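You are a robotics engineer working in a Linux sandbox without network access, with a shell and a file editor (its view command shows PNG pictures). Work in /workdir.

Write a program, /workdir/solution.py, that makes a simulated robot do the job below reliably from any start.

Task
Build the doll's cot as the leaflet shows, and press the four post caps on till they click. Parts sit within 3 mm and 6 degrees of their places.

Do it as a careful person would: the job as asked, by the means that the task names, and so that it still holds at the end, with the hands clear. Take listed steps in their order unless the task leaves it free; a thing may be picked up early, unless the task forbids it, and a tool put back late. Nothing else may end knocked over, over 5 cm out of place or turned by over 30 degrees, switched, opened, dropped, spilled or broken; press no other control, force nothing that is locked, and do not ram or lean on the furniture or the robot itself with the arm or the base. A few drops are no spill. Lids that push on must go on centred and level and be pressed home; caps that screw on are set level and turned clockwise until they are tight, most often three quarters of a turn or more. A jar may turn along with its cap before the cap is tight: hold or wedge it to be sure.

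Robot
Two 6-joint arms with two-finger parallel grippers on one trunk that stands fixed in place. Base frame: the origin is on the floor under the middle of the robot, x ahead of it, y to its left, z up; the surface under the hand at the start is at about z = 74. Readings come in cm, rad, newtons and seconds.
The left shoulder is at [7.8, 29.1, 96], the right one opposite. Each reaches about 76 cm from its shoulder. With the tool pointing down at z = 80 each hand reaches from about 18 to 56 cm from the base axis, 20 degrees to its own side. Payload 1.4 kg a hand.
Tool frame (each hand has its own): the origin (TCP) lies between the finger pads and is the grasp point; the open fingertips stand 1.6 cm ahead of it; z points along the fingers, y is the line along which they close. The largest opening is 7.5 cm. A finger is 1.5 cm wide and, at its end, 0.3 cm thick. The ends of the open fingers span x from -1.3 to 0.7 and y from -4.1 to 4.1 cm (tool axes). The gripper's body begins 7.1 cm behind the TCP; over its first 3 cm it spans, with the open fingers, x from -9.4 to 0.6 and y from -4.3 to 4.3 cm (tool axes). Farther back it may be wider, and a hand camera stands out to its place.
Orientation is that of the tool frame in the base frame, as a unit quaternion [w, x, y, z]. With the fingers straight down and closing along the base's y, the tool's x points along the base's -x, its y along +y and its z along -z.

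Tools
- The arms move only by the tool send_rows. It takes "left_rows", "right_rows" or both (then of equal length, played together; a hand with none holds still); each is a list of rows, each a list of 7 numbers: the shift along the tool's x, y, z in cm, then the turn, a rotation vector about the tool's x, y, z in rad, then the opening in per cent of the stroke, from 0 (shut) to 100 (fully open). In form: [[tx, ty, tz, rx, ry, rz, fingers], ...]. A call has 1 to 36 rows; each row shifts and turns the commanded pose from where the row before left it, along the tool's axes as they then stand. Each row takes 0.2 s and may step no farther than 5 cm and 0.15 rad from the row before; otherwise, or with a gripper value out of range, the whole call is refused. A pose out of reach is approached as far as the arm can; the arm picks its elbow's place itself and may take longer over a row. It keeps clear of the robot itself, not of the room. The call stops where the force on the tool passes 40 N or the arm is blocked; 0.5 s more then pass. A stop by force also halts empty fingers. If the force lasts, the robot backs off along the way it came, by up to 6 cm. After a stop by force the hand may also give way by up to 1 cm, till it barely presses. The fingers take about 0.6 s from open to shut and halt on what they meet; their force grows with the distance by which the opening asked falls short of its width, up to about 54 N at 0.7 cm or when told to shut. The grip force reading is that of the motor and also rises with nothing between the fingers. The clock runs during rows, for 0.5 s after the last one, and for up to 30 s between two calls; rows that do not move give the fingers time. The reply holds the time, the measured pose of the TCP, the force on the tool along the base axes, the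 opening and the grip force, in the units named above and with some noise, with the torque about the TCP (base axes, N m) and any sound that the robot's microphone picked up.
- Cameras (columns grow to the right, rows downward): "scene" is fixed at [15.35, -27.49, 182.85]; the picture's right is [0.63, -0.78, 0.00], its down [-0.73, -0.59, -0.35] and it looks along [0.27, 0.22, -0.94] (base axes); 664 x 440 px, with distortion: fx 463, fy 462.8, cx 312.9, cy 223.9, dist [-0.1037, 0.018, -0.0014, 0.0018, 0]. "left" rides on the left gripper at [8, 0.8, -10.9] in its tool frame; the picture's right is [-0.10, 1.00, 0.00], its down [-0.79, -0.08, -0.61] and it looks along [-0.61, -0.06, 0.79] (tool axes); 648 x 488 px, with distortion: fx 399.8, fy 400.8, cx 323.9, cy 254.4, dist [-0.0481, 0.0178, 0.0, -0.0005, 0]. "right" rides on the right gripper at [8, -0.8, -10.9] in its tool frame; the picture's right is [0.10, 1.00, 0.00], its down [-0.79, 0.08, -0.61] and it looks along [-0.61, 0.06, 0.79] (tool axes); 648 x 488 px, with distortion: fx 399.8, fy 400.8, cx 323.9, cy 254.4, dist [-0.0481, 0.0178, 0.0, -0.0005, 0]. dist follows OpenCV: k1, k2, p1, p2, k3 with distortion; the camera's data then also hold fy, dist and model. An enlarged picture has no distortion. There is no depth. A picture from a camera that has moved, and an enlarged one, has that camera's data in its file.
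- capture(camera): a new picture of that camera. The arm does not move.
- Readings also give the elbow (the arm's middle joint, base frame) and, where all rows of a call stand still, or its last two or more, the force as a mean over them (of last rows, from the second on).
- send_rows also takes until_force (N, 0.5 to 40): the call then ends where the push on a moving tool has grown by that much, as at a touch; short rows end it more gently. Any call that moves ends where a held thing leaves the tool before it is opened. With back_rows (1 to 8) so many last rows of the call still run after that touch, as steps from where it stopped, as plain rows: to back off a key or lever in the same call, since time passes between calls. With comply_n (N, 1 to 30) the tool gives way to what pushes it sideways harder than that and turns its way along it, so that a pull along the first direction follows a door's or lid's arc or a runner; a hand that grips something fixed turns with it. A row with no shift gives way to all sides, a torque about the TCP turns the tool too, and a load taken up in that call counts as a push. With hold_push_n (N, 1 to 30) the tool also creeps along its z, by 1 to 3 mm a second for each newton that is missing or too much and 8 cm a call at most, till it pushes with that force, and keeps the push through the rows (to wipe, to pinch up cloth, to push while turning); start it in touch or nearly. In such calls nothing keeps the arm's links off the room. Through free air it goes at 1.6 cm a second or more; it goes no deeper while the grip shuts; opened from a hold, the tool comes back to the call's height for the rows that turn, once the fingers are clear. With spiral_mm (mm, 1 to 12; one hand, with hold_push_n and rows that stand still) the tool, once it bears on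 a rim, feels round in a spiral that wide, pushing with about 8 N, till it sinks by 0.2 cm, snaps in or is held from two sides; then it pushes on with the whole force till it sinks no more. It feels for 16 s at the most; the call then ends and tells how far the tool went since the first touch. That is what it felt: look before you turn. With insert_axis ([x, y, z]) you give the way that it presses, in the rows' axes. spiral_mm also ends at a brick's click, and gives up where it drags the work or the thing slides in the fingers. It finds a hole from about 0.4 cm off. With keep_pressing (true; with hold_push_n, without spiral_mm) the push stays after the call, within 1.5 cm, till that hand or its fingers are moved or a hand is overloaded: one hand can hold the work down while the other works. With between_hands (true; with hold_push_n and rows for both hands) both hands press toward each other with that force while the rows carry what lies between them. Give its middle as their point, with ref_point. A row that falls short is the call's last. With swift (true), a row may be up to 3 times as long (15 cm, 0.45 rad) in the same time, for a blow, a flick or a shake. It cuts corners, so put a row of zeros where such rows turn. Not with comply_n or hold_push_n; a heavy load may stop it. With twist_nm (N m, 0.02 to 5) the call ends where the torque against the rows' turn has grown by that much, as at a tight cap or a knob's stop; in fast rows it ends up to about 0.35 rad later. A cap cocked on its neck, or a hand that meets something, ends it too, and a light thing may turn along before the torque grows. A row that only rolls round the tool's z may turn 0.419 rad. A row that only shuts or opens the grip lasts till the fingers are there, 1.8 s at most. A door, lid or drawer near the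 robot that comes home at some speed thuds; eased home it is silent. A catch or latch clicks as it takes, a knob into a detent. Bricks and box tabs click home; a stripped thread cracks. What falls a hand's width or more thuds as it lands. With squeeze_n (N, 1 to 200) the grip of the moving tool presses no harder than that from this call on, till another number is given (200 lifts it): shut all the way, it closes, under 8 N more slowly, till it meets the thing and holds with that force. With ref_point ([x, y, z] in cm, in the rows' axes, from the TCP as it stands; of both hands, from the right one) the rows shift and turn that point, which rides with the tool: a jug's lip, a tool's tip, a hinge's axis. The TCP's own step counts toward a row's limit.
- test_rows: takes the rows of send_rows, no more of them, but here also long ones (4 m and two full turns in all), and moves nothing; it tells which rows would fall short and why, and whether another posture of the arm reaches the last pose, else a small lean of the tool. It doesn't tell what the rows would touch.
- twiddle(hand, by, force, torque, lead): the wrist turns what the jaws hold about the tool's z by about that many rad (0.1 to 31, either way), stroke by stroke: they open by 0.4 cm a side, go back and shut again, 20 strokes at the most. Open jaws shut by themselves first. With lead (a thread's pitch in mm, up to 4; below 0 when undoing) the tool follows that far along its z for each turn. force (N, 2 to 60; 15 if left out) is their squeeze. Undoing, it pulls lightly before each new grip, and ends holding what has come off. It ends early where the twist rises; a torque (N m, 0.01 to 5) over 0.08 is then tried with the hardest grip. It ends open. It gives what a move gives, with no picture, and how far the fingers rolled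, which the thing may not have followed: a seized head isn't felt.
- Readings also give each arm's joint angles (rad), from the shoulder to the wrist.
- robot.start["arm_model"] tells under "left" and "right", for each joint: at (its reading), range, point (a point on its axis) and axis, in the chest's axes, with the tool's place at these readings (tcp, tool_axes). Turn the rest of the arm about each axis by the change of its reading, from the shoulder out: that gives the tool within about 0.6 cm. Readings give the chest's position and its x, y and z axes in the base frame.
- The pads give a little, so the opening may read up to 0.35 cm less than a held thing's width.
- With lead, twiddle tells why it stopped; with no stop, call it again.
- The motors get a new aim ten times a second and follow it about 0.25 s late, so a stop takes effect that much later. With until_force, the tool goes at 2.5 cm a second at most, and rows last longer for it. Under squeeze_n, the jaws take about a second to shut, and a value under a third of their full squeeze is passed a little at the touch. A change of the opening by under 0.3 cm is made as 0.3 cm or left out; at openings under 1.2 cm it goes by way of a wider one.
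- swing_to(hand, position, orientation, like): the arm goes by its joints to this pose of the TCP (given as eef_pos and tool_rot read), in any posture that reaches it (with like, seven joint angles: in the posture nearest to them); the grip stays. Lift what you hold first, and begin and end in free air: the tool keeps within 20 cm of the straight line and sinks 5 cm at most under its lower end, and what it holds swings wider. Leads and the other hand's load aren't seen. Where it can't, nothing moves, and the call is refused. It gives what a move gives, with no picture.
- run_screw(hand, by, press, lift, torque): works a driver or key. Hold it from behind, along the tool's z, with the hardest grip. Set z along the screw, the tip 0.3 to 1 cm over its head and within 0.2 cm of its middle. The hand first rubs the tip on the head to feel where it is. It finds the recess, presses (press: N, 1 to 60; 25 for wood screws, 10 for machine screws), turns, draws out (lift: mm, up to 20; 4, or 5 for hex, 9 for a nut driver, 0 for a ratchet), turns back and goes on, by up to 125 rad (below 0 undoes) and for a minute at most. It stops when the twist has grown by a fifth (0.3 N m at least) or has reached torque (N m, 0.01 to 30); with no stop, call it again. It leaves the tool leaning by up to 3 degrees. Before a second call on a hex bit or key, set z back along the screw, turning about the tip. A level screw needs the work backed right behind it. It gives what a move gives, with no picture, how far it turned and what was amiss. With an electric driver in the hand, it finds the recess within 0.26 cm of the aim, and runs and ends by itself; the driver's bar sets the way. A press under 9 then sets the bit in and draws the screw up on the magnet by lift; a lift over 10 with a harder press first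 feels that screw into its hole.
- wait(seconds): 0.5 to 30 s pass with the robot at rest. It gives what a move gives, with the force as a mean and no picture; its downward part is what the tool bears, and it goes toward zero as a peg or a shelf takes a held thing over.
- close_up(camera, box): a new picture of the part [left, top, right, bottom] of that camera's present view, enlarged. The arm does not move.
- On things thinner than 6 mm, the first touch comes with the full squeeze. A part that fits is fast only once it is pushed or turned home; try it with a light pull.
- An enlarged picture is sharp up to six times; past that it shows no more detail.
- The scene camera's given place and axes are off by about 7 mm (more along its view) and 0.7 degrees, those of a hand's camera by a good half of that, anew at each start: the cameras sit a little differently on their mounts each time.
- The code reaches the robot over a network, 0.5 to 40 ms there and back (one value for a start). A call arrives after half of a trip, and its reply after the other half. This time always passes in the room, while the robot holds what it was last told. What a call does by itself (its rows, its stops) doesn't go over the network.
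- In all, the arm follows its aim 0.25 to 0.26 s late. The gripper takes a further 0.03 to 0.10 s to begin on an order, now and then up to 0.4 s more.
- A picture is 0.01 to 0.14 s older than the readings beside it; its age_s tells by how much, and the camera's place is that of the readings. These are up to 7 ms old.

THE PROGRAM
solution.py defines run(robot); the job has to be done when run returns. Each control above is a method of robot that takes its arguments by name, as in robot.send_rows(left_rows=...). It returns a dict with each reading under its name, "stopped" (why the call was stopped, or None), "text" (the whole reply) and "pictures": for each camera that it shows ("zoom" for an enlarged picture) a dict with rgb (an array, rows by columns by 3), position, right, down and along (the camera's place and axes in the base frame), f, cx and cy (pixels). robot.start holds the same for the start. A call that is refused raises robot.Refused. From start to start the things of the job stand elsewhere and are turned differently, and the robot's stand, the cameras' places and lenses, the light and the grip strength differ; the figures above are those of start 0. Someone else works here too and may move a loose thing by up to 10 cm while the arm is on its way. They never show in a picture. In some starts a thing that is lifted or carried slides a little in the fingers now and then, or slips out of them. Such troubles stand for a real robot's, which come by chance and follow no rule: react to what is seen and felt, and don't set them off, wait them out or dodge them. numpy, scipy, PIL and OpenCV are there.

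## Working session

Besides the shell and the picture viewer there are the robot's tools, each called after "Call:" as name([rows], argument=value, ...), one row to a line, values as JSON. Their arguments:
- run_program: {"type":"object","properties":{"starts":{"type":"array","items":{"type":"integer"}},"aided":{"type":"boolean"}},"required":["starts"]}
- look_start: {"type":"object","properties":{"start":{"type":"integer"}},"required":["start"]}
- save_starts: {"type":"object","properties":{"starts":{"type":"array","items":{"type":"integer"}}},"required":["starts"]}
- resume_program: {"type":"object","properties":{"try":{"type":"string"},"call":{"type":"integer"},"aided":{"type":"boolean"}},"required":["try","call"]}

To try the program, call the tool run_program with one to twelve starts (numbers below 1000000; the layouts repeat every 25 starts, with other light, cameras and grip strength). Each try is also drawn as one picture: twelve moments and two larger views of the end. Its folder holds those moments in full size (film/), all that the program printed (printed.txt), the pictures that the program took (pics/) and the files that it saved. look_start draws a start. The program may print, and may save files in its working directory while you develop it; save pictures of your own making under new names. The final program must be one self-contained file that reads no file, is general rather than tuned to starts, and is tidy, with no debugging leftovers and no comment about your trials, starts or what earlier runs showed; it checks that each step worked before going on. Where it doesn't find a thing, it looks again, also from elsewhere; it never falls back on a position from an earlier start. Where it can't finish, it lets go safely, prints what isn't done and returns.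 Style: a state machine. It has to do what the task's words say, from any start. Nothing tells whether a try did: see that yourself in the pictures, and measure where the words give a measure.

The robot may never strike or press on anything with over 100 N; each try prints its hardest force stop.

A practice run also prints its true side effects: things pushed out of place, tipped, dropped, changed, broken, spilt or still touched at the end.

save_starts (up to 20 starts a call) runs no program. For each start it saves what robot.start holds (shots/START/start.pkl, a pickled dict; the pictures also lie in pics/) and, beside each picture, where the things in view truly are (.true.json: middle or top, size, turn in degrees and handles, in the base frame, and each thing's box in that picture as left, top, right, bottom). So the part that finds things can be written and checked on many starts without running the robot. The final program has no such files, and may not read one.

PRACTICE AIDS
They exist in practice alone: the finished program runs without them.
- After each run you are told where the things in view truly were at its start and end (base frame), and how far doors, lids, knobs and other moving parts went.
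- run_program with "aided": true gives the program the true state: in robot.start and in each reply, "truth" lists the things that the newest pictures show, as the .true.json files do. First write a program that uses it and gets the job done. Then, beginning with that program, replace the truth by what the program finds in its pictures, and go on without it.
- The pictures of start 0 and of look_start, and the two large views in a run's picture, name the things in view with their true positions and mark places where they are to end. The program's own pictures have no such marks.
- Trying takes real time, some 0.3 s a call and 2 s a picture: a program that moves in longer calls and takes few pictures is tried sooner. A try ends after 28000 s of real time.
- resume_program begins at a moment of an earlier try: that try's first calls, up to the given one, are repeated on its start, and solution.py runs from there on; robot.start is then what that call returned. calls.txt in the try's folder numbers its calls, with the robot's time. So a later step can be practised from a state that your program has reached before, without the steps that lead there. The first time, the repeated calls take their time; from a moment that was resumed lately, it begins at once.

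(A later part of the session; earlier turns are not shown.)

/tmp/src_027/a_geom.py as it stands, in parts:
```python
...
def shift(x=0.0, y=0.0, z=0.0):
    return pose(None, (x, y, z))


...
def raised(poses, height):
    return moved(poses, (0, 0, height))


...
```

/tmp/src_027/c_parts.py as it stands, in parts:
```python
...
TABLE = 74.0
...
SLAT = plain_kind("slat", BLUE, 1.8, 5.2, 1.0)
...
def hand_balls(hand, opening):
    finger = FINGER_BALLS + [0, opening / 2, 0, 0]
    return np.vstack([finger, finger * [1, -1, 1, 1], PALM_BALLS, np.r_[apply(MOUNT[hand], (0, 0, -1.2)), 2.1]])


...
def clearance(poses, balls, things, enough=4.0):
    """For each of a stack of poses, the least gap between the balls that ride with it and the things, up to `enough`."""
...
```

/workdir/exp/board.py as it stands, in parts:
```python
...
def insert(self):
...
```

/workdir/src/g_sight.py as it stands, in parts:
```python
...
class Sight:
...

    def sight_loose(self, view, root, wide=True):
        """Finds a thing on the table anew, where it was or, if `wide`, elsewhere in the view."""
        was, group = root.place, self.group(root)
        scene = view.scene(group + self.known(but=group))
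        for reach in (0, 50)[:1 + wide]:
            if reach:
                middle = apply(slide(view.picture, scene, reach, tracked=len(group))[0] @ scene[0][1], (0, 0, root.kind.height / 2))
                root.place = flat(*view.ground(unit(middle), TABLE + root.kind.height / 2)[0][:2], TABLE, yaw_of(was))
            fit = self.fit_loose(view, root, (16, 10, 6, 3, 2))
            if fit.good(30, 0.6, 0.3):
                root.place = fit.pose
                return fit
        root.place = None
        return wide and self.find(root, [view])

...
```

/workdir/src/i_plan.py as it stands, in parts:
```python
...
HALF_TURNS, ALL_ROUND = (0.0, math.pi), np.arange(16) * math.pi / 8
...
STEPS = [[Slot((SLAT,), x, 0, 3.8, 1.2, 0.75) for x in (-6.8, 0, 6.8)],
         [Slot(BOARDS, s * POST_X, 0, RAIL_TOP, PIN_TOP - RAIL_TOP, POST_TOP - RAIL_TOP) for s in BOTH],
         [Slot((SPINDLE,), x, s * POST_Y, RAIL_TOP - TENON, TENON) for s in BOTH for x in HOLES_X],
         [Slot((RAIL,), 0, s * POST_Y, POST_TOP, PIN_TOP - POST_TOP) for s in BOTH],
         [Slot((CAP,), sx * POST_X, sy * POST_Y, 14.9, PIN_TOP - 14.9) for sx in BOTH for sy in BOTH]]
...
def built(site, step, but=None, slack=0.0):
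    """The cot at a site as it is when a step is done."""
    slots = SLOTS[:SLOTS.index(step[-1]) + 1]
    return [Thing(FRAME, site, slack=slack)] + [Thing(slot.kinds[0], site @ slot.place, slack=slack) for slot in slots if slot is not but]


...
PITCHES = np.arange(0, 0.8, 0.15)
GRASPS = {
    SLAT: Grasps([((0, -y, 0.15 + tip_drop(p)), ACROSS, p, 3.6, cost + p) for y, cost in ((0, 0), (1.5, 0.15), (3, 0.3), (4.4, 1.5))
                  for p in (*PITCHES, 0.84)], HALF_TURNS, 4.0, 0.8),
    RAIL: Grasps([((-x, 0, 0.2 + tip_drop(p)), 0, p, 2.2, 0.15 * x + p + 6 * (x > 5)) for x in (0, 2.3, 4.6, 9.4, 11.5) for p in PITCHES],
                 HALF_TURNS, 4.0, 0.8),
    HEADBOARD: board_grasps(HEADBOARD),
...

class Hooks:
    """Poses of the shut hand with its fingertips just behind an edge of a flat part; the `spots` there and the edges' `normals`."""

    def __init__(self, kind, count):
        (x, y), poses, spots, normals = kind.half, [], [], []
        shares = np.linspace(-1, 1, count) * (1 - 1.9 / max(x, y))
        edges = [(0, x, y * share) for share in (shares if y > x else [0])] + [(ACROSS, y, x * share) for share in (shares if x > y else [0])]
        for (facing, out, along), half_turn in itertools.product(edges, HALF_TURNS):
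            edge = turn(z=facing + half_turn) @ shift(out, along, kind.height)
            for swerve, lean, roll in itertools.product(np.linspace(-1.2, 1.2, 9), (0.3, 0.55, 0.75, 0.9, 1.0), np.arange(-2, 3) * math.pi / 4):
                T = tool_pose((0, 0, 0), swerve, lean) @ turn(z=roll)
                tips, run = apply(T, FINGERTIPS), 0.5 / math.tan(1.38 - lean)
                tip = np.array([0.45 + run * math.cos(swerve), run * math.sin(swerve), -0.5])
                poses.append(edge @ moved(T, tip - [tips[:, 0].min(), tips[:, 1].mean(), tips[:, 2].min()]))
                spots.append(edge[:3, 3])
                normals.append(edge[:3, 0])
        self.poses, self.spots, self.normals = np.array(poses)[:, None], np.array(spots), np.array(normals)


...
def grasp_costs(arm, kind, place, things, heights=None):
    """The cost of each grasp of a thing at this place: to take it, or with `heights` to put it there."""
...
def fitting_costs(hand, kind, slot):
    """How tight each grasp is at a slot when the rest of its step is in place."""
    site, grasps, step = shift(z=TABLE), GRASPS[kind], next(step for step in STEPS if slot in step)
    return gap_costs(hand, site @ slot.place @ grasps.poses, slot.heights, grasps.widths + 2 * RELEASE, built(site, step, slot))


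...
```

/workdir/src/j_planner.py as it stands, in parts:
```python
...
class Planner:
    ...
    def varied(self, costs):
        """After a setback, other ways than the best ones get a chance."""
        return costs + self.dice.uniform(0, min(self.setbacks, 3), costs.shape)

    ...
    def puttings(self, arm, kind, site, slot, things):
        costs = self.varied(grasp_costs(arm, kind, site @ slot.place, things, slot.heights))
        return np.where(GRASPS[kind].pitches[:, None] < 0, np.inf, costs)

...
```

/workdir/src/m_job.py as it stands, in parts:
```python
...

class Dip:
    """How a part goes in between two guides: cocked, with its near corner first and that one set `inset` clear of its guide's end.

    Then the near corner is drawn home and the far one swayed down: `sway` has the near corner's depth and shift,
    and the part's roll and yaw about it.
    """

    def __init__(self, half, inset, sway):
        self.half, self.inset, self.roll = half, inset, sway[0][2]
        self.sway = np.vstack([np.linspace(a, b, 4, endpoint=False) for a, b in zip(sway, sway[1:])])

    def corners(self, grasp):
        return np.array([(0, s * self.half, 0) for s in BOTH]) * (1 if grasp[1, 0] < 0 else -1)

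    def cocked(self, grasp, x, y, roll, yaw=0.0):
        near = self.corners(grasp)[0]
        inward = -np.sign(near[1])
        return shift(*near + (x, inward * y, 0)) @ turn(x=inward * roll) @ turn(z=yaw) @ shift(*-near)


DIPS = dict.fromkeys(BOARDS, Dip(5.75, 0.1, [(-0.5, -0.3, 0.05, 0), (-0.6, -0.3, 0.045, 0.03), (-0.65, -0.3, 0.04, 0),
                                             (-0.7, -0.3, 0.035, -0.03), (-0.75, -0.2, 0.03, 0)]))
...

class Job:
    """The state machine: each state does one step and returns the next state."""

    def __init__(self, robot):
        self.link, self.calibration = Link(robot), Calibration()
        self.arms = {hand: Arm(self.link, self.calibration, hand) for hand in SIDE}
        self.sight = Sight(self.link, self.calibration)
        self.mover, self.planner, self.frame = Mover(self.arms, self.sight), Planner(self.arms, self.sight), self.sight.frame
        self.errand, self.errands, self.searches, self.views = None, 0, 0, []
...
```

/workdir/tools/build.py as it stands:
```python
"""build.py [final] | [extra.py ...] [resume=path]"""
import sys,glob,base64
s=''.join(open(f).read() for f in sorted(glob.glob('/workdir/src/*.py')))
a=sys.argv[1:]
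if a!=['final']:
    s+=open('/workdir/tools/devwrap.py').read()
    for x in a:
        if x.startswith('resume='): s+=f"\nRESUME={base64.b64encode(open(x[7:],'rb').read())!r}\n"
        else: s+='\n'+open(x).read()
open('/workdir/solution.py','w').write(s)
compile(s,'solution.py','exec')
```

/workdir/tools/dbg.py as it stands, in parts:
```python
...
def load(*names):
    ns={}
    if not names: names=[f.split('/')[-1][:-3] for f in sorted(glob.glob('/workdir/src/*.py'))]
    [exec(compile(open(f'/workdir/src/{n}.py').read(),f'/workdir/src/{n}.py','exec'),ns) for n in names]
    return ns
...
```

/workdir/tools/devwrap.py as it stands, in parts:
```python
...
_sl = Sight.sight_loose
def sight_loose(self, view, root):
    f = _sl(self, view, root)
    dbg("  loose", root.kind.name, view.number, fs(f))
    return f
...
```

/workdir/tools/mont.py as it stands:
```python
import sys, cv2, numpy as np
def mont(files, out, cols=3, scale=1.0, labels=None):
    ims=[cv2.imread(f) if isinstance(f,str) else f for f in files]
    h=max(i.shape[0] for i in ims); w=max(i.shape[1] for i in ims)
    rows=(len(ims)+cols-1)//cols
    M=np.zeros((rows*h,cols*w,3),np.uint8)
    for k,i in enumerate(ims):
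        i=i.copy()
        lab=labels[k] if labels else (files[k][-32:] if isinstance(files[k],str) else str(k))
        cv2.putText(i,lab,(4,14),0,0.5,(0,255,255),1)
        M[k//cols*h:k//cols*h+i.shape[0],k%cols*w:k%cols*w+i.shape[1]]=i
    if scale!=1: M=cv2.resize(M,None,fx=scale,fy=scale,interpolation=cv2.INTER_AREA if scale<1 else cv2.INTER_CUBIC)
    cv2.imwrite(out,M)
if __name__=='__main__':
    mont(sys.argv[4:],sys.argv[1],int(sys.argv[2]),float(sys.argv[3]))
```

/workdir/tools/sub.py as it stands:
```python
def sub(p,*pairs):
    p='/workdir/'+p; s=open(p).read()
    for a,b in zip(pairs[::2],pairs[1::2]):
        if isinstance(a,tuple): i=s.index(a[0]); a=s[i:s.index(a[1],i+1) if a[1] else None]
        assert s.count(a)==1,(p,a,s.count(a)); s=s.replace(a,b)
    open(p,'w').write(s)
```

```bash
cd /workdir && cat tools/dry.py tools/pt.sh exp/all.py; cat src/l_moves.py src/f_arm.py
```

```text
"""dry run: perfect arms, things where believed; checks routes, reach, visibility"""
import sys,time,traceback; sys.path.insert(0,'/workdir/tools')
from dbg import *
ns=load(); globals().update(ns)
L=pickle.load(open('/workdir/layouts.pk','rb'))
START=pickle.load(open('/workdir/shots/0/start.pkl','rb'))
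ns['dbg']=lambda *a:None; ns['truth_error']=lambda *a:None
OUT=[]; ns['print']=lambda *a: OUT.append('{'+' '.join(map(str,a))+'}')
ns['FRICTION'][:]=0; ns['STIFFNESS'][:]=1e9
PIC=Picture(START['pictures']['right'])
Arm.q=property(lambda s:s._q if hasattr(s,'_q') else inverse(s.hand,rest_pose(s.hand)))
Arm.opening=property(lambda s:getattr(s,'_o',7.5))
Arm.find_aim=lambda s:None
ROWS=[0,0]
def send(self,aims,still=0):
    aims=np.reshape(aims,(-1,6)); job=JOB[0]; ROWS[0]+=len(aims)+still; ROWS[1]+=1
    if len(aims):
        if room(aims).min()<0.0: OUT.append(f'<reach {STATE[0]} {room(aims).min():.1f}>')
        if STATE[0] not in('survey',):
          e=job.errand; P=self.pose_at(aims)
          g=clearance(P,hand_balls(self.hand,self.opening),[t for t in job.sight.known(but=job.mover.load(self)) if not(e and t is e.thing and STATE[0] in('drag','grip','hand_over'))]).min()
          if g<0.1: OUT.append(f'<gap {STATE[0]} {g:.1f}>')
        self._q=self.aim=aims[-1]
    w=job.errand.width if job.errand else 0
    self._o=max(self.grip*.075,w if self.grip==0 else 0)
Arm.send=send
def press(self,f,p,rows=3): JOB[0].link.heard+='snap'; self.send([self.solve(raised(self.pose,-0.35 if STATE[0]!='seat' else 0))])
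Arm.press=press
Sight.look=lambda s,arm: View(s.calibration,arm.hand,arm.q,arm.opening,PIC)
class F: hits=colour=count=100; share=1; x=np.zeros(6); good=lambda *a:True
def count(view,group,rest):
    sc=view.scene(group+rest); n=0
    for i in range(len(group)):
        o=Outline(PIC,sc,i,most=300); n+=(~o.faint).sum()
    return n
def sf(s,view,wide=False):
    n=count(view,[s.frame]+[t for t in s.kit if t.kind is RAIL and t.parent is s.frame],s.known(but=[s.frame]))
    if wide and n<100: OUT.append(f'<frame {STATE[0]} {n}>')
    return F if n>=50 else None
def sl(s,view,root,wide=True):
    g=s.group(root); n=count(view,g,s.known(but=g))
    if n<40: OUT.append(f'<loose {root.kind.name} {STATE[0]} {n}>')
    return F if n>=30 else None
def sh(s,view,part):
    n=count(view,[part],s.known(but=[part]))
    if n<35: OUT.append(f'<held {part.kind.name} {STATE[0]} {n}>')
    return F if n>=25 else None
def fp(s,view,part,askew=False):
    n=count(view,[part],s.known(but=[part]))
    if n<25: OUT.append(f'<placed {part.kind.name} {n}>')
    f=F(); f.count=n; f.good=lambda *a:n>=25
    return f
Sight.sight_frame,Sight.sight_loose,Sight.sight_held,Sight.fit_placed=sf,sl,sh,fp
Sight.take_stock=lambda s,v:True
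Calibration.learn_touch=lambda *a:None
JOB=[None]; STATE=['']
class R: start=START; Refused=KeyError
for s in map(int,sys.argv[1:]):
    t0=time.time(); JOB[0]=job=Job(R); OUT.clear(); ROWS[:]=0,0
    for t,p in zip(job.sight.kit,L[s]): t.place=p
    job.calibration.put_frame(job.frame.place,np.ones(3)*.1)
    job.views=[job.sight.look(a) for a in job.arms.values()]
    state=job.calibrate
    try:
      while state:
        STATE[0]=state.__name__
        if STATE[0] in('drag','set_down','hand_over'): OUT.append(STATE[0][:4]+':'+job.errand.thing.kind.name[-4:])
        if STATE[0]=="go_on": OUT.append(job.errand.thing.kind.name[-1])
        state=job.step(state)
    except Exception: OUT.append(traceback.format_exc()[-600:])
    o=[x for i,x in enumerate(OUT) if i==0 or x!=OUT[i-1] or len(x)==1]
    print(f"{s}:",' '.join(o),ROWS,f"{time.time()-t0:.0f}s",flush=True)
cd /workdir
A=($@); [ $# = 0 ] && A=($(seq 0 23))
E=(); O=(); for i in ${!A[@]}; do [ $((i%2)) = 0 ] && E+=(${A[$i]}) || O+=(${A[$i]}); done
(OMP_NUM_THREADS=1 python3 tools/${T:-plantest}.py ${E[@]} > /tmp/pa.txt 2>&1 & OMP_NUM_THREADS=1 python3 tools/${T:-plantest}.py ${O[@]} > /tmp/pb.txt 2>&1; wait); cat /tmp/pa.txt /tmp/pb.txt | sort -s -n
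END = lambda job: print("filled", len(job.planner.filled), CALLS, PICS, round(time.process_time()-T0))


# ---------------------------------------------------------------- getting about

OVERHEAD = 18.0  # the hands travel this high over the table, clear of the cot wherever it stands
DISTANCES = (21, 26, 32, 39, 48, 60)  # of a camera from what it looks at
SIGHTLINES = [[(0, -0.2, 1)], [(0, -0.45, 1), (-0.45, -0.3, 1), (0.45, -0.3, 1)]]  # in its axes, the better ones first


class Mover:
    """Takes the hands through the room, clear of the things and of each other."""

    def __init__(self, arms, sight):
        self.arms, self.sight = arms, sight

    def other(self, arm):
        return next(other for other in self.arms.values() if other is not arm)

    def load(self, arm):
        return [thing for thing in self.sight.kit if arm in (thing.parent, thing.root.parent)]

    def balls(self, arm):
        """The hand and what it holds."""
        return np.vstack([hand_balls(arm.hand, arm.opening)] + [skin_balls(thing.kind, inv(arm.pose) @ thing.pose) for thing in self.load(arm)])

    def obstacles(self, arm):
        return self.sight.known(but=self.load(arm)) + self.other(arm).limbs() + BODY

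    def go(self, arm, goal):
        arm.swing(route(arm, goal, self.balls(arm), self.obstacles(arm)))

    def rise(self, arm):
        """Takes a hand up from among the things."""
        poses, balls = np.array([arm.pose, *escapes(arm.hand, arm.pose)]), self.balls(arm)
        scores = np.minimum(height_over_table(poses, balls), OVERHEAD) - 0.15 * np.linalg.norm((poses - arm.pose) * [25, 25, 25, 1], axis=(1, 2))
        usable = (room(arm.solve(poses)) > 1.5) & (gaps(poses, balls, self.obstacles(arm)) > 1.5)
        if usable.any() and scores[usable].max() > scores[0] + 1:
            self.go(arm, poses[usable][scores[usable].argmax()])

    def travel(self, arm, goal):
        self.rise(arm)
        self.go(arm, goal)

    def rest(self, arm):
        if differs(arm.pose, rest_pose(arm.hand), 4.0, 0.3):
            self.travel(arm, rest_pose(arm.hand))

    def free_viewpoints(self, arm, target, height=OVERHEAD):
        """Poses from which a hand can look at a point; if it can, with its lowest part at least so high over the table."""
        balls, found = self.balls(arm), np.zeros((0, 4, 4))
        for sightlines in SIGHTLINES:
            poses = viewpoints(arm, target, DISTANCES, sightlines)
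            if self.sight.leaflet.place is None:
                poses = poses[(poses[:, 2, 3] > 102) | (poses[:, 0, 3] < 42)]
            poses = poses[gaps(poses, balls, self.obstacles(arm)) > 2.6]
            joints = chain(arm.hand, arm.solve(poses))[0]
            forearms = [moved(np.tile(np.eye(4), (len(poses), 1, 1)), at) for at in (joints[:, 2:4].mean(1), joints[:, 3])]
            apart = clearance(forearms, np.array([(0, 0, 0, 5.0)]), self.other(arm).limbs()).reshape(2, -1).min(0)
            found = np.vstack([found, poses[apart > 1]])
            if len(found) > 5:
                heights = height_over_table(found, balls)
                return found[heights >= min(height, np.sort(heights)[-6])]
        raise Trouble(f"the {arm.hand} hand finds no place to look from")

    def openness(self, arm, poses, target, things):
        """How far the camera's line of sight to a point keeps from some things, and that line."""
        lines = (poses @ MOUNT[arm.hand])[:, :3, 3] - target
        along = np.array([shift(*target + share * line) for line in lines for share in np.linspace(0.1, 0.9, 12)])
        return clearance(along, np.zeros((1, 4)), things, 3.0).reshape(len(poses), -1).min(1), lines

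    def lookouts(self, arm, target, near, things=()):
        """Up to three different poses that look at a point past some things, the handiest for a later pose first."""
        poses = self.free_viewpoints(arm, target)
        postures, (clear, lines) = arm.solve(poses), self.openness(arm, poses, target, things)
        costs = np.linalg.norm(postures - arm.solve(near), axis=1) + 0.02 * np.linalg.norm(lines, axis=1) - 0.3 * clear
        for _ in range(3):
            best = costs.argmin()
            yield poses[best]
            costs += 3 * np.maximum(1 - np.linalg.norm(postures - postures[best], axis=1) / 0.8, 0)

    def watch(self, arm, part):
        """Takes a free hand to where its camera sees a part in the other hand; a board from its face."""
        arm.set_opening(FULL_OPENING)
        poses = self.free_viewpoints(arm, part.pose[:3, 3], 3.0)
        clear, lines = self.openness(arm, poses, part.pose[:3, 3], part.parent.limbs())
        scores = (part.kind in BOARDS) * abs(unit(lines) @ part.pose[:3, 0]) - 0.012 * np.linalg.norm(lines, axis=1) + 0.15 * clear
        self.travel(arm, poses[scores.argmax()])


# ---------------------------------------------------------------- moving an arm

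STIFFNESS = np.array([6500.0, 7100.0, 7400.0, 1500.0, 1500.0, 1200.0])  # N cm for each rad that a joint trails
FRICTION = np.radians([0.25, 0.6, 0.5, 0.35, 0.4, 0.4])  # how far a moving joint trails, as a first guess
RELUCTANCE = np.array([12.0, 3.0, 3.0, 0.5, 0.5, 0.3])  # small corrections are left to the wrist, which has less play
NO_FORCE = np.zeros(3), np.zeros(3)


class Trouble(Exception):
    """A step did not work as it should."""


class Link:
    """The robot, its newest readings and the sounds that it has picked up."""

    def __init__(self, robot):
        self.robot, self.readings, self.heard = robot, robot.start, ""

    def call(self, control, **arguments):
        try:
            self.readings = getattr(self.robot, control)(**arguments)
        except self.robot.Refused as refusal:
            raise Trouble(f"{control} was refused: {refusal}") from None
        self.heard += str(self.readings.get("heard") or "")
        return self.readings


def eased(length):
    """Shares of a way, one for each row, that start and end gently and never step by more than 1 / length."""
    rows = max(math.ceil(length * math.pi / 2), math.ceil(3 * math.sqrt(length)), 1)
    return (1 - np.cos(np.arange(1, rows + 1) * math.pi / rows)) / 2


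class Arm:
    """One soft arm. `q` and `aim` are joint angles as read and as commanded; poses are true ones.

    `effort` is a force, and the point of the tool where it acts, that the arm keeps up while it moves.
    """

    def __init__(self, link, calibration, hand):
        self.link, self.calibration, self.hand = link, calibration, hand
        self.aim, self.friction, self.grip, self.effort = self.q, FRICTION.copy(), 100.0, NO_FORCE
        self.failures = []  # postures in which a step went wrong
        self.ways = np.zeros(6)  # how each joint last moved, as long as it is still pulled that way

    def reading(self, name):
        return self.link.readings[f"{self.hand}_{name}"]

    @property
    def q(self):
        w, x, y, z = self.reading("tool_rot")
        return inverse(self.hand, pose(Rotation.from_quat([x, y, z, w]).as_matrix(), self.reading("eef_pos")))

    @property
    def pose(self):
        return self.pose_at(self.q)

    @property
    def opening(self):
        return self.reading("opening")

    def limbs(self):
        """The hand and the forearm, as things to keep clear of."""
        elbow, wrist = chain(self.hand, self.q)[0][2:4]
        along = unit(wrist - elbow)
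        side = unit(np.cross((0, 0, 1), along))
        return [Thing(HAND, self.pose), Thing(FOREARM_TUBE, pose(np.c_[side, np.cross(along, side), along], elbow))]

    def pose_at(self, q):
        return self.calibration.tool(self.hand, q)

    def solve(self, T):
        return self.calibration.solve(self.hand, T)

    def strain(self, q, force, point):
        """How far the aim has to lie beyond the joints for a point of the tool to exert a force."""
        return jacobian(self.hand, q, apply(forward(self.hand, q), point))[:3].T @ force / STIFFNESS

    @property
    def lead(self):
        return self.aim - self.q - self.strain(self.q, *self.effort)

    def send(self, aims, still=0):
        """Commands these joint angles in turn, then stands still for some rows."""
        rows, last = [], forward(self.hand, self.aim)
        for T in forward(self.hand, np.clip(np.reshape(aims, (-1, 6)), JOINT_LOW, JOINT_HIGH)):
            step = to_vec(inv(last) @ T)
            count = max(1, math.ceil(max(norm(step[:3]) / 4.5, norm(step[3:]) / 0.14)))
            stops = [between(last, T, i / count) for i in range(count + 1)]
            rows += [[*map(float, to_vec(inv(a) @ b)), self.grip] for a, b in zip(stops, stops[1:])]
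            last = T
        rows += [[0.0] * 6 + [self.grip]] * still
        was = self.q
        for first in range(0, len(rows), 36):
            reply = self.link.call("send_rows", **{f"{self.hand}_rows": rows[first:first + 36]})
            if reply["stopped"] or "out of reach" in reply["text"]:
                self.find_aim()
                raise Trouble(f"the {self.hand} arm {reply['stopped'] or 'fell short'}")
        aim, went = inverse(self.hand, last), self.q - was
        self.ways = np.where(abs(aim - self.aim) < 1e-4, self.ways, np.sign(went) * (abs(went) > 6e-4) * (went * (aim - self.q) > 0))
        self.aim = aim

    def find_aim(self):
        """After a stop the commanded pose is unknown: commands the pose where the tool is."""
        self.aim, self.ways = self.q, np.zeros(6)
        self.link.call("swing_to", hand=self.hand, position=self.reading("eef_pos"), orientation=self.reading("tool_rot"),
                       like=self.reading("joint angles"))

    def follow(self, path, still=0, free=True):
        """Runs through these joint angles; each joint is led by as much as its friction makes it trail."""
        aims, lead, last, run = [], np.clip(self.lead, -self.friction, self.friction), self.q, np.zeros(6)
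        for q in path:
            run = np.where((q - last) * run >= 0, run, 0) + q - last
            lead = np.where(abs(run) > 0.001, np.sign(run) * self.friction, lead)
            aims.append(q + lead + self.strain(q, *self.effort))
            last = q
        self.send(aims, still)
        if free and self.effort is NO_FORCE:
            trailed = np.clip(self.lead * np.sign(run), 0, 0.02)
            self.friction += 0.35 * (trailed - self.friction) * (abs(run) > 0.008)

    def swing(self, postures, speed=3.0):
        """Goes by the joints through these postures, at most `speed` cm a row."""
        path, last = [], self.q
        for q in postures:
            step = to_vec(inv(forward(self.hand, last)) @ forward(self.hand, q))
            length = max(norm(step[:3]), 28 * norm(step[3:]), 28 * abs(q - last).max()) / speed
            path += [last + share * (q - last) for share in eased(length)]
            last = q
        self.follow(path, still=1)

    def glide(self, goal, speed=1.5, still=1, free=True):
        """Takes the tool along a straight line."""
        start = self.pose
        step = to_vec(inv(start) @ goal)
        shares = eased(max(norm(step[:3]), 20 * norm(step[3:])) / speed)
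        self.follow(self.solve(np.array([between(start, goal, share) for share in shares])), still, free)

    def miss(self, goal, point, lever):
        """How far a point of the tool is from its place at the goal, and the turn that is left times a lever."""
        now = self.pose
        return np.r_[apply(goal, point) - apply(now, point), lever * rotvec(goal @ inv(now))]

    def creep(self, goal, point, lever):
        """One small step to a pose. A joint that turns back first has its friction to cross."""
        J = jacobian(self.hand, self.q, apply(self.pose, point)) * np.repeat([1, lever], 3)[:, None]
        step = np.linalg.solve(J.T @ J + np.diag(RELUCTANCE ** 2), J.T @ self.miss(goal, point, lever))
        way = np.sign(step) * (abs(step) * np.linalg.norm(J, axis=0) > 0.02)
        slack = np.maximum(self.friction - self.lead * way, 0) * (way != self.ways)
        self.send([self.aim + abs(way) * step + 0.8 * way * slack], still=1)

    def settle(self, goal, point=(0, 0, 0), lever=6.0, within=0.1, tries=4):
        for _ in range(tries):
            if norm(self.miss(goal, point, lever)) < within:
                break
            self.creep(goal, point, lever)

    def press(self, force, point, rows=3):
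        """Adds a force, exerted at a point of the tool, to what the arm does now."""
        extra = self.strain(self.q, force, point)
        self.send([self.aim + extra * (i + 1) / rows for i in range(rows)], still=2)

    def relax(self):
        """Takes the push off what the tool touches, so that it stays put when it comes free."""
        self.effort = NO_FORCE
        self.send([(self.aim + self.q) / 2, self.q], still=1)

    def set_opening(self, opening):
        self.grip = float(np.clip(100 * opening / FULL_OPENING, 0, 100))
        self.send([], still=2)
```

```bash
cd /workdir && python3 - <<'E'
import sys; sys.path.insert(0,'tools')
from sub import sub
sub('tools/devwrap.py','def sight_loose(self, view, root):\n    f = _sl(self, view, root)','def sight_loose(self, view, root, wide=True):\n    f = _sl(self, view, root, wide)')
E
python3 tools/build.py exp/all.py; cat tools/dbg.py | head -30
cat > /tmp/g.py <<'E'
import sys; sys.path.insert(0,'/workdir/tools')
from dbg import *
ns=load(); globals().update(ns)
G=GRASPS[SLAT]; way=DIPS[SLAT]
site=shift(z=TABLE)
for slot in STEPS[0][:2]:
  things=built(site,STEPS[0],slot)
  fc=fitting_costs('right',SLAT,slot)
  for s in range(len(G.poses)):
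    for t in (0,):
        g=G.poses[s,t]
        path=[raised(site@slot.place@way.cocked(g,0,*sw),0.75+d)@g for d,*sw in way.sway]
        gap=clearance(path,hand_balls('right',3.6),things)
        print(slot.place[0,3],g[:3,3].round(1),round(G.pitches[s],2),'fit',fc[s,t].round(1),gap.min().round(2),gap.argmin())
E
python3 /tmp/g.py
```

```text
import cv2, numpy as np, pickle, json, sys, glob
sys.path.insert(0,'/workdir/tools')
from mont import mont
np.set_printoptions(precision=3,suppress=True,linewidth=170)
def load(*names):
    ns={}
    if not names: names=[f.split('/')[-1][:-3] for f in sorted(glob.glob('/workdir/src/*.py'))]
    [exec(compile(open(f'/workdir/src/{n}.py').read(),f'/workdir/src/{n}.py','exec'),ns) for n in names]
    return ns
def loadpic(path):
    d=json.load(open(path.replace('.png','.json'))); d['rgb']=cv2.imread(path)[:,:,::-1]; return d
def draw(ns,pic,scene,outlines=(),k=2,wire=True):
    im=cv2.resize(pic.rgb[:,:,::-1].astype(np.uint8),None,fx=k,fy=k,interpolation=cv2.INTER_CUBIC)
    P=lambda p:(int(round((p[0]+0.5)*k-0.5)),int(round((p[1]+0.5)*k-0.5)))
    if wire:
      for body,T in scene:
        if not len(body.samples): continue
        pts=ns['apply'](T,body.samples[:,:3]); px=pic.project(pts); ok=pic.inside(px)&(pts[:,2]>1)
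        n=body.samples[:,6:].reshape(-1,2,3)@T[:3,:3].T; fc=np.einsum('nij,nj->ni',n,pts)<0
        ok&=(fc[:,0]!=fc[:,1])|((n[:,0]*n[:,1]).sum(1)<0.8)
        d,_=ns['cast'](scene,ns['unit'](pts[ok])); vis=d>np.linalg.norm(pts[ok],axis=1)-0.1
        for p in px[ok][vis]: cv2.circle(im,P(p),1,(255,255,0),-1)
    for o in outlines:
        m=np.full(len(o.points),9.); m[o.found]=abs(o.misses(scene[o.index][1]))[o.found]
        px=pic.project(ns['apply'](scene[o.index][1],o.points))
        for p,e in zip(px,m): cv2.circle(im,P(p),1,(0,255,0) if e<1 else (0,0,255),-1)
    return im
import io
def loadjob(ns,path):
    u=pickle.Unpickler(open(path,'rb')); u.persistent_load=lambda k: None if k in("ROBOT","NONE") else ns['SLOTS'][k] if isinstance(k,int) else ns[k]
-6.8 [0.  0.  1.8] 0.0 fit inf -0.76 12
-6.8 [0.  0.  1.8] 0.15 fit inf -0.32 12
-6.8 [0.  0.  1.8] 0.3 fit inf 0.3 19
-6.8 [0.  0.  1.8] 0.45 fit inf -0.03 4
-6.8 [0.  0.  1.7] 0.6 fit inf -0.6 4
-6.8 [0.  0.  1.7] 0.75 fit inf -0.68 16
-6.8 [0.  0.  1.6] 0.84 fit inf -0.74 16
-6.8 [ 0.  -1.5  1.8] 0.0 fit inf -0.75 12
-6.8 [ 0.  -1.5  1.8] 0.15 fit inf -0.08 19
-6.8 [ 0.  -1.5  1.8] 0.3 fit inf -0.37 4
-6.8 [ 0.  -1.5  1.8] 0.45 fit inf -0.61 12
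-6.8 [ 0.  -1.5  1.7] 0.6 fit inf -0.61 16
-6.8 [ 0.  -1.5  1.7] 0.75 fit inf -0.73 16
-6.8 [ 0.  -1.5  1.6] 0.84 fit inf -0.65 16
-6.8 [ 0.  -3.   1.8] 0.0 fit inf -0.5 19
-6.8 [ 0.  -3.   1.8] 0.15 fit inf -0.55 4
-6.8 [ 0.  -3.   1.8] 0.3 fit inf -0.61 12
-6.8 [ 0.  -3.   1.8] 0.45 fit inf -0.62 16
-6.8 [ 0.  -3.   1.7] 0.6 fit inf -0.65 16
-6.8 [ 0.  -3.   1.7] 0.75 fit inf -0.64 16
-6.8 [ 0.  -3.   1.6] 0.84 fit inf -0.66 16
-6.8 [ 0.  -4.4  1.8] 0.0 fit inf -0.6 4
-6.8 [ 0.  -4.4  1.8] 0.15 fit inf -0.6 19
-6.8 [ 0.  -4.4  1.8] 0.3 fit inf -0.63 16
-6.8 [ 0.  -4.4  1.8] 0.45 fit inf -0.63 17
-6.8 [ 0.  -4.4  1.7] 0.6 fit inf -0.65 16
-6.8 [ 0.  -4.4  1.7] 0.75 fit inf -0.37 19
-6.8 [ 0.  -4.4  1.6] 0.84 fit inf -0.54 17
0.0 [0.  0.  1.8] 0.0 fit inf 2.52 19
0.0 [0.  0.  1.8] 0.15 fit inf 2.62 16
0.0 [0.  0.  1.8] 0.3 fit inf 2.61 16
0.0 [0.  0.  1.8] 0.45 fit inf 2.6 16
0.0 [0.  0.  1.7] 0.6 fit inf 2.58 16
0.0 [0.  0.  1.7] 0.75 fit inf 2.56 16
0.0 [0.  0.  1.6] 0.84 fit inf 2.54 16
0.0 [ 0.  -1.5  1.8] 0.0 fit inf 1.78 4
0.0 [ 0.  -1.5  1.8] 0.15 fit inf 1.96 4
0.0 [ 0.  -1.5  1.8] 0.3 fit inf 2.08 8
0.0 [ 0.  -1.5  1.8] 0.45 fit inf 2.12 8
0.0 [ 0.  -1.5  1.7] 0.6 fit inf 2.08 12
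0.0 [ 0.  -1.5  1.7] 0.75 fit inf 1.94 12
0.0 [ 0.  -1.5  1.6] 0.84 fit inf 1.81 12
0.0 [ 0.  -3.   1.8] 0.0 fit inf 0.29 4
0.0 [ 0.  -3.   1.8] 0.15 fit inf 0.49 8
0.0 [ 0.  -3.   1.8] 0.3 fit inf 0.64 8
0.0 [ 0.  -3.   1.8] 0.45 fit inf 0.77 12
0.0 [ 0.  -3.   1.7] 0.6 fit inf 0.82 9
0.0 [ 0.  -3.   1.7] 0.75 fit inf 0.82 12
0.0 [ 0.  -3.   1.6] 0.84 fit inf 0.78 12
0.0 [ 0.  -4.4  1.8] 0.0 fit inf -0.5 10
0.0 [ 0.  -4.4  1.8] 0.15 fit inf -0.6 19
0.0 [ 0.  -4.4  1.8] 0.3 fit inf -0.55 12
0.0 [ 0.  -4.4  1.8] 0.45 fit inf -0.41 5
0.0 [ 0.  -4.4  1.7] 0.6 fit inf -0.22 19
0.0 [ 0.  -4.4  1.7] 0.75 fit inf -0.18 16
0.0 [ 0.  -4.4  1.6] 0.84 fit inf -0.17 12
```

```bash
cd /workdir && grep -n "BODY" /tmp/src_027/i_plan.py; grep -n "site, grasps, step" /tmp/src_027/i_plan.py; cat src/h_route.py | head -90; cat tools/plantest.py
```

```text
121:            least = np.minimum(clearance(stack, balls, things, 2.0), clearance(stack, guarded(balls), BODY, 2.0))
138:    site, grasps, step = shift(z=TABLE), GRASPS[kind], next(step for step in STEPS if slot in step)


# ---------------------------------------------------------------- ways through the room

LEAST_ROOM = 0.35  # how near a planned pose may come to the arm's limits


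def azimuth(hand, point):
    return math.atan2(point[1] - shoulder(hand)[1], point[0] - shoulder(hand)[0])


def fan_pose(hand, heading, radius=24.0, height=100.0, pitch=0.0):
    """A pose high over the near part of the table, facing away from the shoulder."""
    return tool_pose((*shoulder(hand)[:2] + radius * np.array([math.cos(heading), math.sin(heading)]), height), heading, pitch)


def rest_pose(hand):
    return fan_pose(hand, -0.45 * SIDE[hand])


def gaps(poses, balls, things, enough=4.0):
    return np.minimum(clearance(poses, balls, things, enough), height_over_table(poses, balls))


def viewpoints(arm, target, distances, sightlines):
    """Poses in reach from which the hand's camera looks down at a point, along one of some lines past its fingers."""
    poses = []
    for swerve, pitch in itertools.product(np.linspace(-1.5, 1.5, 11), np.arange(-0.6, 0.9, 0.2)):
        T = tool_pose((0, 0, 0), azimuth(arm.hand, target) + swerve, pitch)
        poses += [moved(T, target - apply(T @ MOUNT[arm.hand], distance * unit(line))) for distance in distances for line in sightlines]
    poses = np.array(poses)
    return poses[room(arm.solve(poses)) > 1.5]


def in_view(hand, T, point):
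    """Whether the camera has a point in its picture, on the near side of the fingers, with the tool at this pose."""
    x, y, z = apply(inv(T @ MOUNT[hand]), point)
    return abs(x) < 0.6 * z and -0.5 * z < y < 0.1 * z


def escapes(hand, T):
    """Poses above and behind a pose, where a way may begin or end."""
    inward, back = -unit((T[:3, 3] - shoulder(hand)) * [1, 1, 0]), unit(T[:3, 0] * [1, 1, 0] - T[:3, 2] * [1, 1, 0])
    poses = []
    for height, way in itertools.product((0, 2.5, 5, 9, 14, 19), (0 * back, 4 * inward, 10 * inward, 18 * inward, 5 * back, 12 * back)):
        away = moved(T, way + [0, 0, height])
        poses += [away, nudged(away, np.r_[0, 0, 0, 0.35 * np.cross((0, 0, 1), inward)])]
    return poses[2:]


def route(arm, goal, balls, things):
    """Postures on the way to a pose, the goal's too, such that moves by the joints keep the balls clear of the things."""
    hand = arm.hand
    fan = [fan_pose(hand, SIDE[hand] * heading, *rest) for heading in (-0.5, -0.1, 0.3, 0.7, 1.0)
           for rest in ((22, 101, 0.0), (30, 107, 0.45))]
    poses = np.array([arm.pose, goal, *escapes(hand, arm.pose), *escapes(hand, goal), *fan])
    q, free = arm.solve(poses), gaps(poses, balls, things)
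    marks = (np.array([(0, 0, 0, 1), (-9, 0, -9, 1), (9, 0, -11, 1), (0, 12, 0, 1)]) @ poses.transpose(0, 2, 1))[..., :3]
    apart = np.linalg.norm(marks[:, None] - marks, axis=-1).max(-1)

    @functools.cache
    def passable(a, b, margin):
        """The margin is waived near the ends, as far as they are close to something themselves."""
        stops = arm.pose_at(np.linspace(q[a], q[b], 2 + int(apart[a, b] / min(margin, 1.5))))
        funnels = [free[end] - 0.2 + 0.15 * np.linalg.norm(stops[:, :3, 3] - poses[end, :3, 3], axis=1) for end in (0, 1)]
        return (gaps(stops, balls, things, margin) >= np.minimum(np.minimum(*funnels), margin)).all()

    for margin in (2.5, 1.3, 0.6):
        usable = (room(q) > LEAST_ROOM) & (free >= np.minimum(margin, free[:2].min() - 0.1))
        usable[:2] = True
        cost = (apart + 4.0) * np.outer(usable, usable)
        for _ in range(250):
            before, path = csgraph.dijkstra(cost, indices=0, return_predecessors=True)[1], [1]
            if before[1] < 0:
                break
            while path[0]:
                path.insert(0, before[path[0]])
            blocked = next((leg for leg in zip(path, path[1:]) if not passable(*leg, margin)), None)
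            if blocked is None:
                return q[path[1:]]
            cost[blocked] = 0
            cost[:, blocked] += 2.0 * (cost[:, blocked] > 0)
    raise Trouble(f"the {hand} arm finds no free way")
"""planner only: teleports things"""
import sys,time; sys.path.insert(0,'/workdir/tools')
from dbg import *
ns=load(); globals().update(ns)
L=pickle.load(open('/workdir/layouts.pk','rb'))
class R: start=pickle.load(open('/workdir/shots/0/start.pkl','rb'))
def mk(s):
    link,cal=Link(R),Calibration(); arms={h:Arm(link,cal,h) for h in SIDE}; sight=Sight(link,cal)
    for t,p in zip(sight.kit,L[s]): t.place=p
    return Planner(arms,sight)
def pit(e): return f"{e.arm.hand[0]}{math.acos(min(1,-e.grasp[2,2])):.2f}"
if __name__=='__main__':
  for s in map(int,sys.argv[1:]):
    P=mk(s); t0=time.time(); out=f"{s}:"
    last=None; n=0
    while P.open_steps():
        e=P.preparation() if n<15 else None
        if e:
            d=to_vec(inv(e.thing.pose)@e.target); n+=1
            out+=f" [{'DRAG ' if isinstance(e,Drag) else ''}{e.thing.kind.name} {pit(e)} {norm(d[:3]):.0f}cm {np.degrees(d[5]):.0f}d c{e.cost:.0f}]"; e.thing.place=e.target
            continue
        e=P.next_insertion(None)
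        if not e: out+=f" STUCK {P.open_steps()[0][0].kinds[0].name} {len(P.open_slots(P.open_steps()[0]))}"; st=P.open_steps()[0]
        if not e:
            for sl,pt in zip(P.open_slots(st),P.spare(st)): P.filled[sl]=pt; pt.place,pt.parent=sl.place,P.frame
            continue
        if e.thing.kind is not last: out+=" |"; last=e.thing.kind
        out+=" "+pit(e)+f"/{e.cost:.0f}"
        if e.sequel: e=e.sequel; out+=">"+pit(e)
        P.filled[e.slot]=e.thing; e.thing.place,e.thing.parent=e.target,P.frame
    print(out.replace('0.','.'),f"({time.time()-t0:.0f}s)",flush=True)
```

```bash
cd /workdir && python3 - <<'E'
import sys,re; sys.path.insert(0,'tools')
from sub import sub
m=open('src/m_job.py').read()
a=m.index('class Dip:'); b=m.index('class Job:')
dip=m[a:b]
m=m[:a]+m[b:]
open('src/m_job.py','w').write(m)
sub('src/i_plan.py','site, grasps, step = shift(z=TABLE)','site, grasps, step = shift(50, 0, TABLE)',
 'class Hooks:',dip+'class Hooks:',
 'for p in (*PITCHES, 0.84)], HALF_TURNS','for p in (*PITCHES, 0.08, 0.22, 0.38, 0.84)], HALF_TURNS')
sub('src/j_planner.py','''        costs = self.varied(grasp_costs(arm, kind, site @ slot.place, things, slot.heights))
        return np.where(GRASPS[kind].pitches[:, None] < 0, np.inf, costs)''',
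'''        costs = grasp_costs(arm, kind, site @ slot.place, things, slot.heights)
        if kind in DIPS:
            cocked = [DIPS[kind].cocked(grasp, 0, -0.2, DIPS[kind].roll) for grasp in GRASPS[kind].poses[0]]
            costs = np.maximum(costs, grasp_costs(arm, kind, site @ slot.place @ cocked, things, (slot.entries[1] - 0.6, slot.heights[-1])))
        return np.where(GRASPS[kind].pitches[:, None] < 0, np.inf, self.varied(costs))''')
E
time bash tools/pt.sh
```

```text
0: [DRAG slat r.75 10cm 0d c0] [post cap l.30 29cm 74d c2] [post cap r.60 2cm 11d c2] [frame r.00 7cm -13d c3] | r.38/6 r.75/3 r.38/8 | l.70/2 | l1.05/3 | l.45/3 r.45/2 r.45/2 r.45/2 l.00/2 l.15/2 l.00/2 l.45/2 | r.30/2 r.15/2 | r.75/4 r.75/4 l.00/3 l.60/4 (28s)
1: [DRAG slat r.55 4cm 0d c-0] [frame r.00 6cm -35d c3] | r.38/8 r.60/2 r.38/6 | l.40/3 | l.95/5 | l.75/3 r.60/2 r.60/2 r.60/2 l.15/2 l.30/2 l.30/2 l.45/2 | r.45/2 r.15/2 | r.75/4 r.75/4 r.75/4 r.75/5 (22s)
2: [slat r.60 4cm -56d c2] [top rail r.15 14cm 67d c2] [post cap r.75 3cm 45d c2] [post cap r.00 17cm -79d c1] [frame r.45 12cm 7d c5] | r.38/6 r.60/2 r.38/6 | l.50/12>r.95 | l.45/4 | r.90/3 r.90/4 r.75/2 l.75/4 l.75/3 l.60/2 l.60/2 l.45/2 | r.75/8 r.30/2 | r.68/5 r.68/4 r.15/4 l.60/3 (27s)
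3: [slat r.75 25cm 10d c5] [post cap r.00 13cm 94d c2] [post cap r.00 5cm 20d c1] [frame r.00 9cm -58d c4] | r.38/7 r.60/3 r.38/6 | l1.25/5 | l.90/11>r.65 | r.60/3 r.45/3 r.60/2 r.45/2 r.45/2 r.30/2 r.30/2 r.00/2 | r.60/3 r.30/2 | r.75/5 r.75/4 r.45/4 r.00/3 (38s)
4: [DRAG slat r.75 14cm 0d c2] [slat r.60 13cm -56d c3] [top rail r.00 7cm -145d c2] [frame r.00 1cm -27d c3] | r.38/7 r.60/3 r.38/6 | l.50/2 | l.60/3 | l.60/3 l.60/3 l.60/3 r.60/3 l.15/2 l.15/2 l.15/2 l.30/2 | r.45/2 r.30/2 | r.75/4 r.75/4 r.30/4 r.30/3 (24s)
5: [DRAG slat r.75 4cm 0d c-1] [frame r.00 9cm -92d c3] | r.38/8 r.75/4 r.38/6 | r.65/2 | l.60/2 | r.45/2 r.45/2 r.30/2 r.30/2 l.45/2 r.60/3 l.30/2 r.00/2 | r.45/2 r.15/2 | r.45/3 r.30/3 r.00/4 r.15/3 (20s)
6: [slat r.00 1cm 68d c1] [frame r.00 9cm 0d c3] [post cap r.60 8cm -50d c9] | r.38/6 r.84/3 r.38/6 | r.35/2 | l.65/3 | r.45/2 r.45/2 r.60/2 r.45/2 r.00/1 r.15/1 r.60/2 r.60/2 | r.45/3 r.00/2 | r.00/4 l.75/5 r.00/3 l.45/4 (45s)
7: [frame r.00 4cm -26d c3] | r.38/7 r.75/3 r.38/6 | l.60/1 | l.90/2 | l.45/3 l.60/3 r.60/2 r.60/2 l.00/2 l.15/2 l.15/1 l.15/2 | r.60/5 r.15/2 | r.75/4 l.00/3 r.00/4 r.15/3 (22s)
8: [post cap r.60 7cm 110d c7] | r.38/6 r.00/1 r.38/6 | l.40/2 | l.65/11>r.75 | r.60/2 r.45/3 r.60/2 r.45/2 l.00/2 l.30/2 r.75/3 r.30/2 | r.60/2 r.00/2 | l.75/4 r.00/5 l.30/3 r.00/4 (22s)
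9: [frame r.00 9cm 7d c3] | r.38/6 r.84/2 r.38/7 | l1.00/4 | l.60/1 | l.60/2 l.45/2 l.00/2 l.15/2 l.00/2 l.00/2 l.00/1 l.00/1 | l.60/3 r.30/2 | r.75/7 l.60/4 r.60/4 l.45/3 (23s)
10: [DRAG slat r.90 7cm 0d c0] [post cap r.15 20cm -20d c2] [frame r.00 13cm -2d c4] [DRAG slat r.90 19cm 0d c10] [slat r.60 3cm -74d c2] | r.38/6 r.84/3 r.38/7 | l.95/3 | l.40/2 | l.60/3 l.60/3 l.45/2 l.30/2 l.30/2 l.15/2 l.00/1 l.00/1 | r.75/3 r.30/2 | r.68/4 l.75/6 r.45/4 l.30/4 (38s)
11: [frame r.00 4cm 1d c4] | r.38/9 r.60/3 r.38/7 | l1.20/6 | l.40/3 | r.60/2 l.60/2 r.75/3 l.45/2 r.60/2 l.30/2 r.60/2 l.30/2 | r.30/2 r.45/2 | r.75/4 l.75/5 r.00/3 r.00/3 (34s)
12: [slat r.60 4cm 22d c2] [slat r.84 21cm -36d c5] [post cap r.00 13cm -61d c1] [frame r.45 9cm -0d c5] | r.38/6 r.60/2 r.38/8 | l1.00/8 | l.60/1 | l.75/3 l.60/2 l.45/3 l.45/2 l.45/2 l.30/2 l.00/2 l.15/2 | r.75/4 r.30/2 | r.68/4 l.68/9 r.00/3 l.00/4 (34s)
13: [DRAG slat r.75 14cm 0d c1] [slat r.00 31cm -117d c2] [frame r.00 8cm 79d c3] | r.38/6 r.00/2 r.38/6 | l.80/5 | l1.25/6 | l.60/3 r.60/3 r.75/3 r.60/3 l.30/2 l.30/2 l.45/2 l.60/3 | r.30/2 r.15/2 | r.75/5 r.00/4 r.15/4 r.00/3 (19s)
14: [frame r.65 11cm 86d c5] | r.38/6 r.75/2 r.38/6 | l1.20/7 | l.50/1 | r.75/3 l.75/3 l.75/3 l.60/3 l.60/3 l.30/2 l.00/2 l.15/2 | r.60/2 r.15/2 | r.75/5 l.68/4 r.15/4 r.68/4 (18s)
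15: [post cap r.00 11cm -123d c1] [frame r.45 9cm 7d c4] | r.38/6 r.00/1 r.38/6 | l.90/2 | l.45/1 | r.45/2 l.00/2 l.60/3 l.15/2 l.45/2 l.00/1 l.45/2 l.00/1 | r.15/2 r.30/2 | r.68/5 r.75/4 r.00/3 r.00/3 (23s)
16: [frame r.00 5cm -30d c3] | r.38/7 r.60/2 r.38/8 | r.60/5 | l.70/5 | r.60/2 r.60/2 r.45/2 l.45/2 r.30/2 l.30/2 r.15/2 r.15/2 | r.60/3 r.15/2 | r.75/6 r.45/3 l.30/3 r.15/4 (23s)
17: | r.38/6 r.60/2 r.38/6 | l.95/2 | r.90/6 | r.60/2 r.45/2 r.45/2 r.60/2 r.60/2 r.30/2 r.00/2 r.00/2 | r.00/2 r.00/2 | r.75/5 r.00/3 r.30/4 r.00/3 (6s)
18: [DRAG slat r.90 10cm 0d c3] [slat r.75 22cm -40d c5] [top rail r.30 10cm 9d c2] [post cap r.00 12cm 62d c1] [post cap r.60 3cm -5d c2] [frame r.65 9cm 66d c6] | r.38/7 [slat r.75 19cm -105d c6] r.60/2 r.38/7 | r1.25/9 | r.95/15 | r.75/3 r.60/3 r.75/3 r.60/2 l.75/3 l.90/3 r.75/4 r.75/3 | r.75/3 r.45/2 | r.75/5 r.75/5 r.75/5 r.00/3 (33s)
19: | r.38/6 r.15/1 r.38/6 | r1.00/10 | l.65/3 | r.60/2 r.60/2 r.30/2 r.30/2 l.60/3 r.60/3 l.45/2 r.60/3 | r.15/2 r.15/2 | r.75/5 r.60/3 r.30/4 r.15/3 (14s)
20: [slat r.84 19cm -9d c4] [frame r.00 5cm 113d c3] | r.38/7 r.75/2 r.38/6 | l.70/3 | r1.00/11 | r.90/3 r.75/2 r.75/2 r.60/3 l.60/3 l.75/3 l.90/3 r.75/3 | r.45/2 r.15/2 | r.68/5 r.00/3 l.68/5 r.00/3 (40s)
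21: [DRAG top rail r.90 4cm 0d c19] [frame r.45 3cm 17d c4] | r.38/7 r.84/5 r.38/6 [DRAG top rail r.75 10cm 0d c-0] | l.90/2 | l.95/7 | r.75/3 r.60/2 r.60/2 l.60/2 r.60/3 l.60/2 l.60/2 l.60/2 | r.60/3 r.45/2 | r.75/4 r.60/5 r.15/3 r.00/3 (37s)
22: [slat r.60 8cm 21d c2] [frame r.00 2cm -45d c3] | r.38/7 r.75/2 r.38/6 | l1.05/3 | r.40/3 | r.45/2 r.30/2 r.15/2 r.45/2 r.15/2 r.30/2 r.00/2 r.00/1 | r.30/2 r.15/2 | r.75/4 r.30/4 r.00/3 r.00/3 (20s)
23: [post cap r.00 32cm -108d c1] [frame r.00 11cm 79d c3] | r.38/7 r.75/3 r.38/7 | l.50/15>r1.05 | l.50/9 | r.75/3 r.45/2 l.75/3 r.75/3 l.60/2 r.75/2 l.45/2 r.60/2 | r.75/4 r.45/2 | r.75/4 r.45/4 r.15/3 r.00/3 (62s)
real	5m51.138s
user	10m35.594s
sys	0m29.903s
```

```bash
cd /workdir && python3 tools/build.py exp/all.py && cp -r src /tmp/src_028 && (T=dry nohup bash tools/pt.sh > /tmp/dry.txt 2>&1 &)
```

```text
(no output)
```

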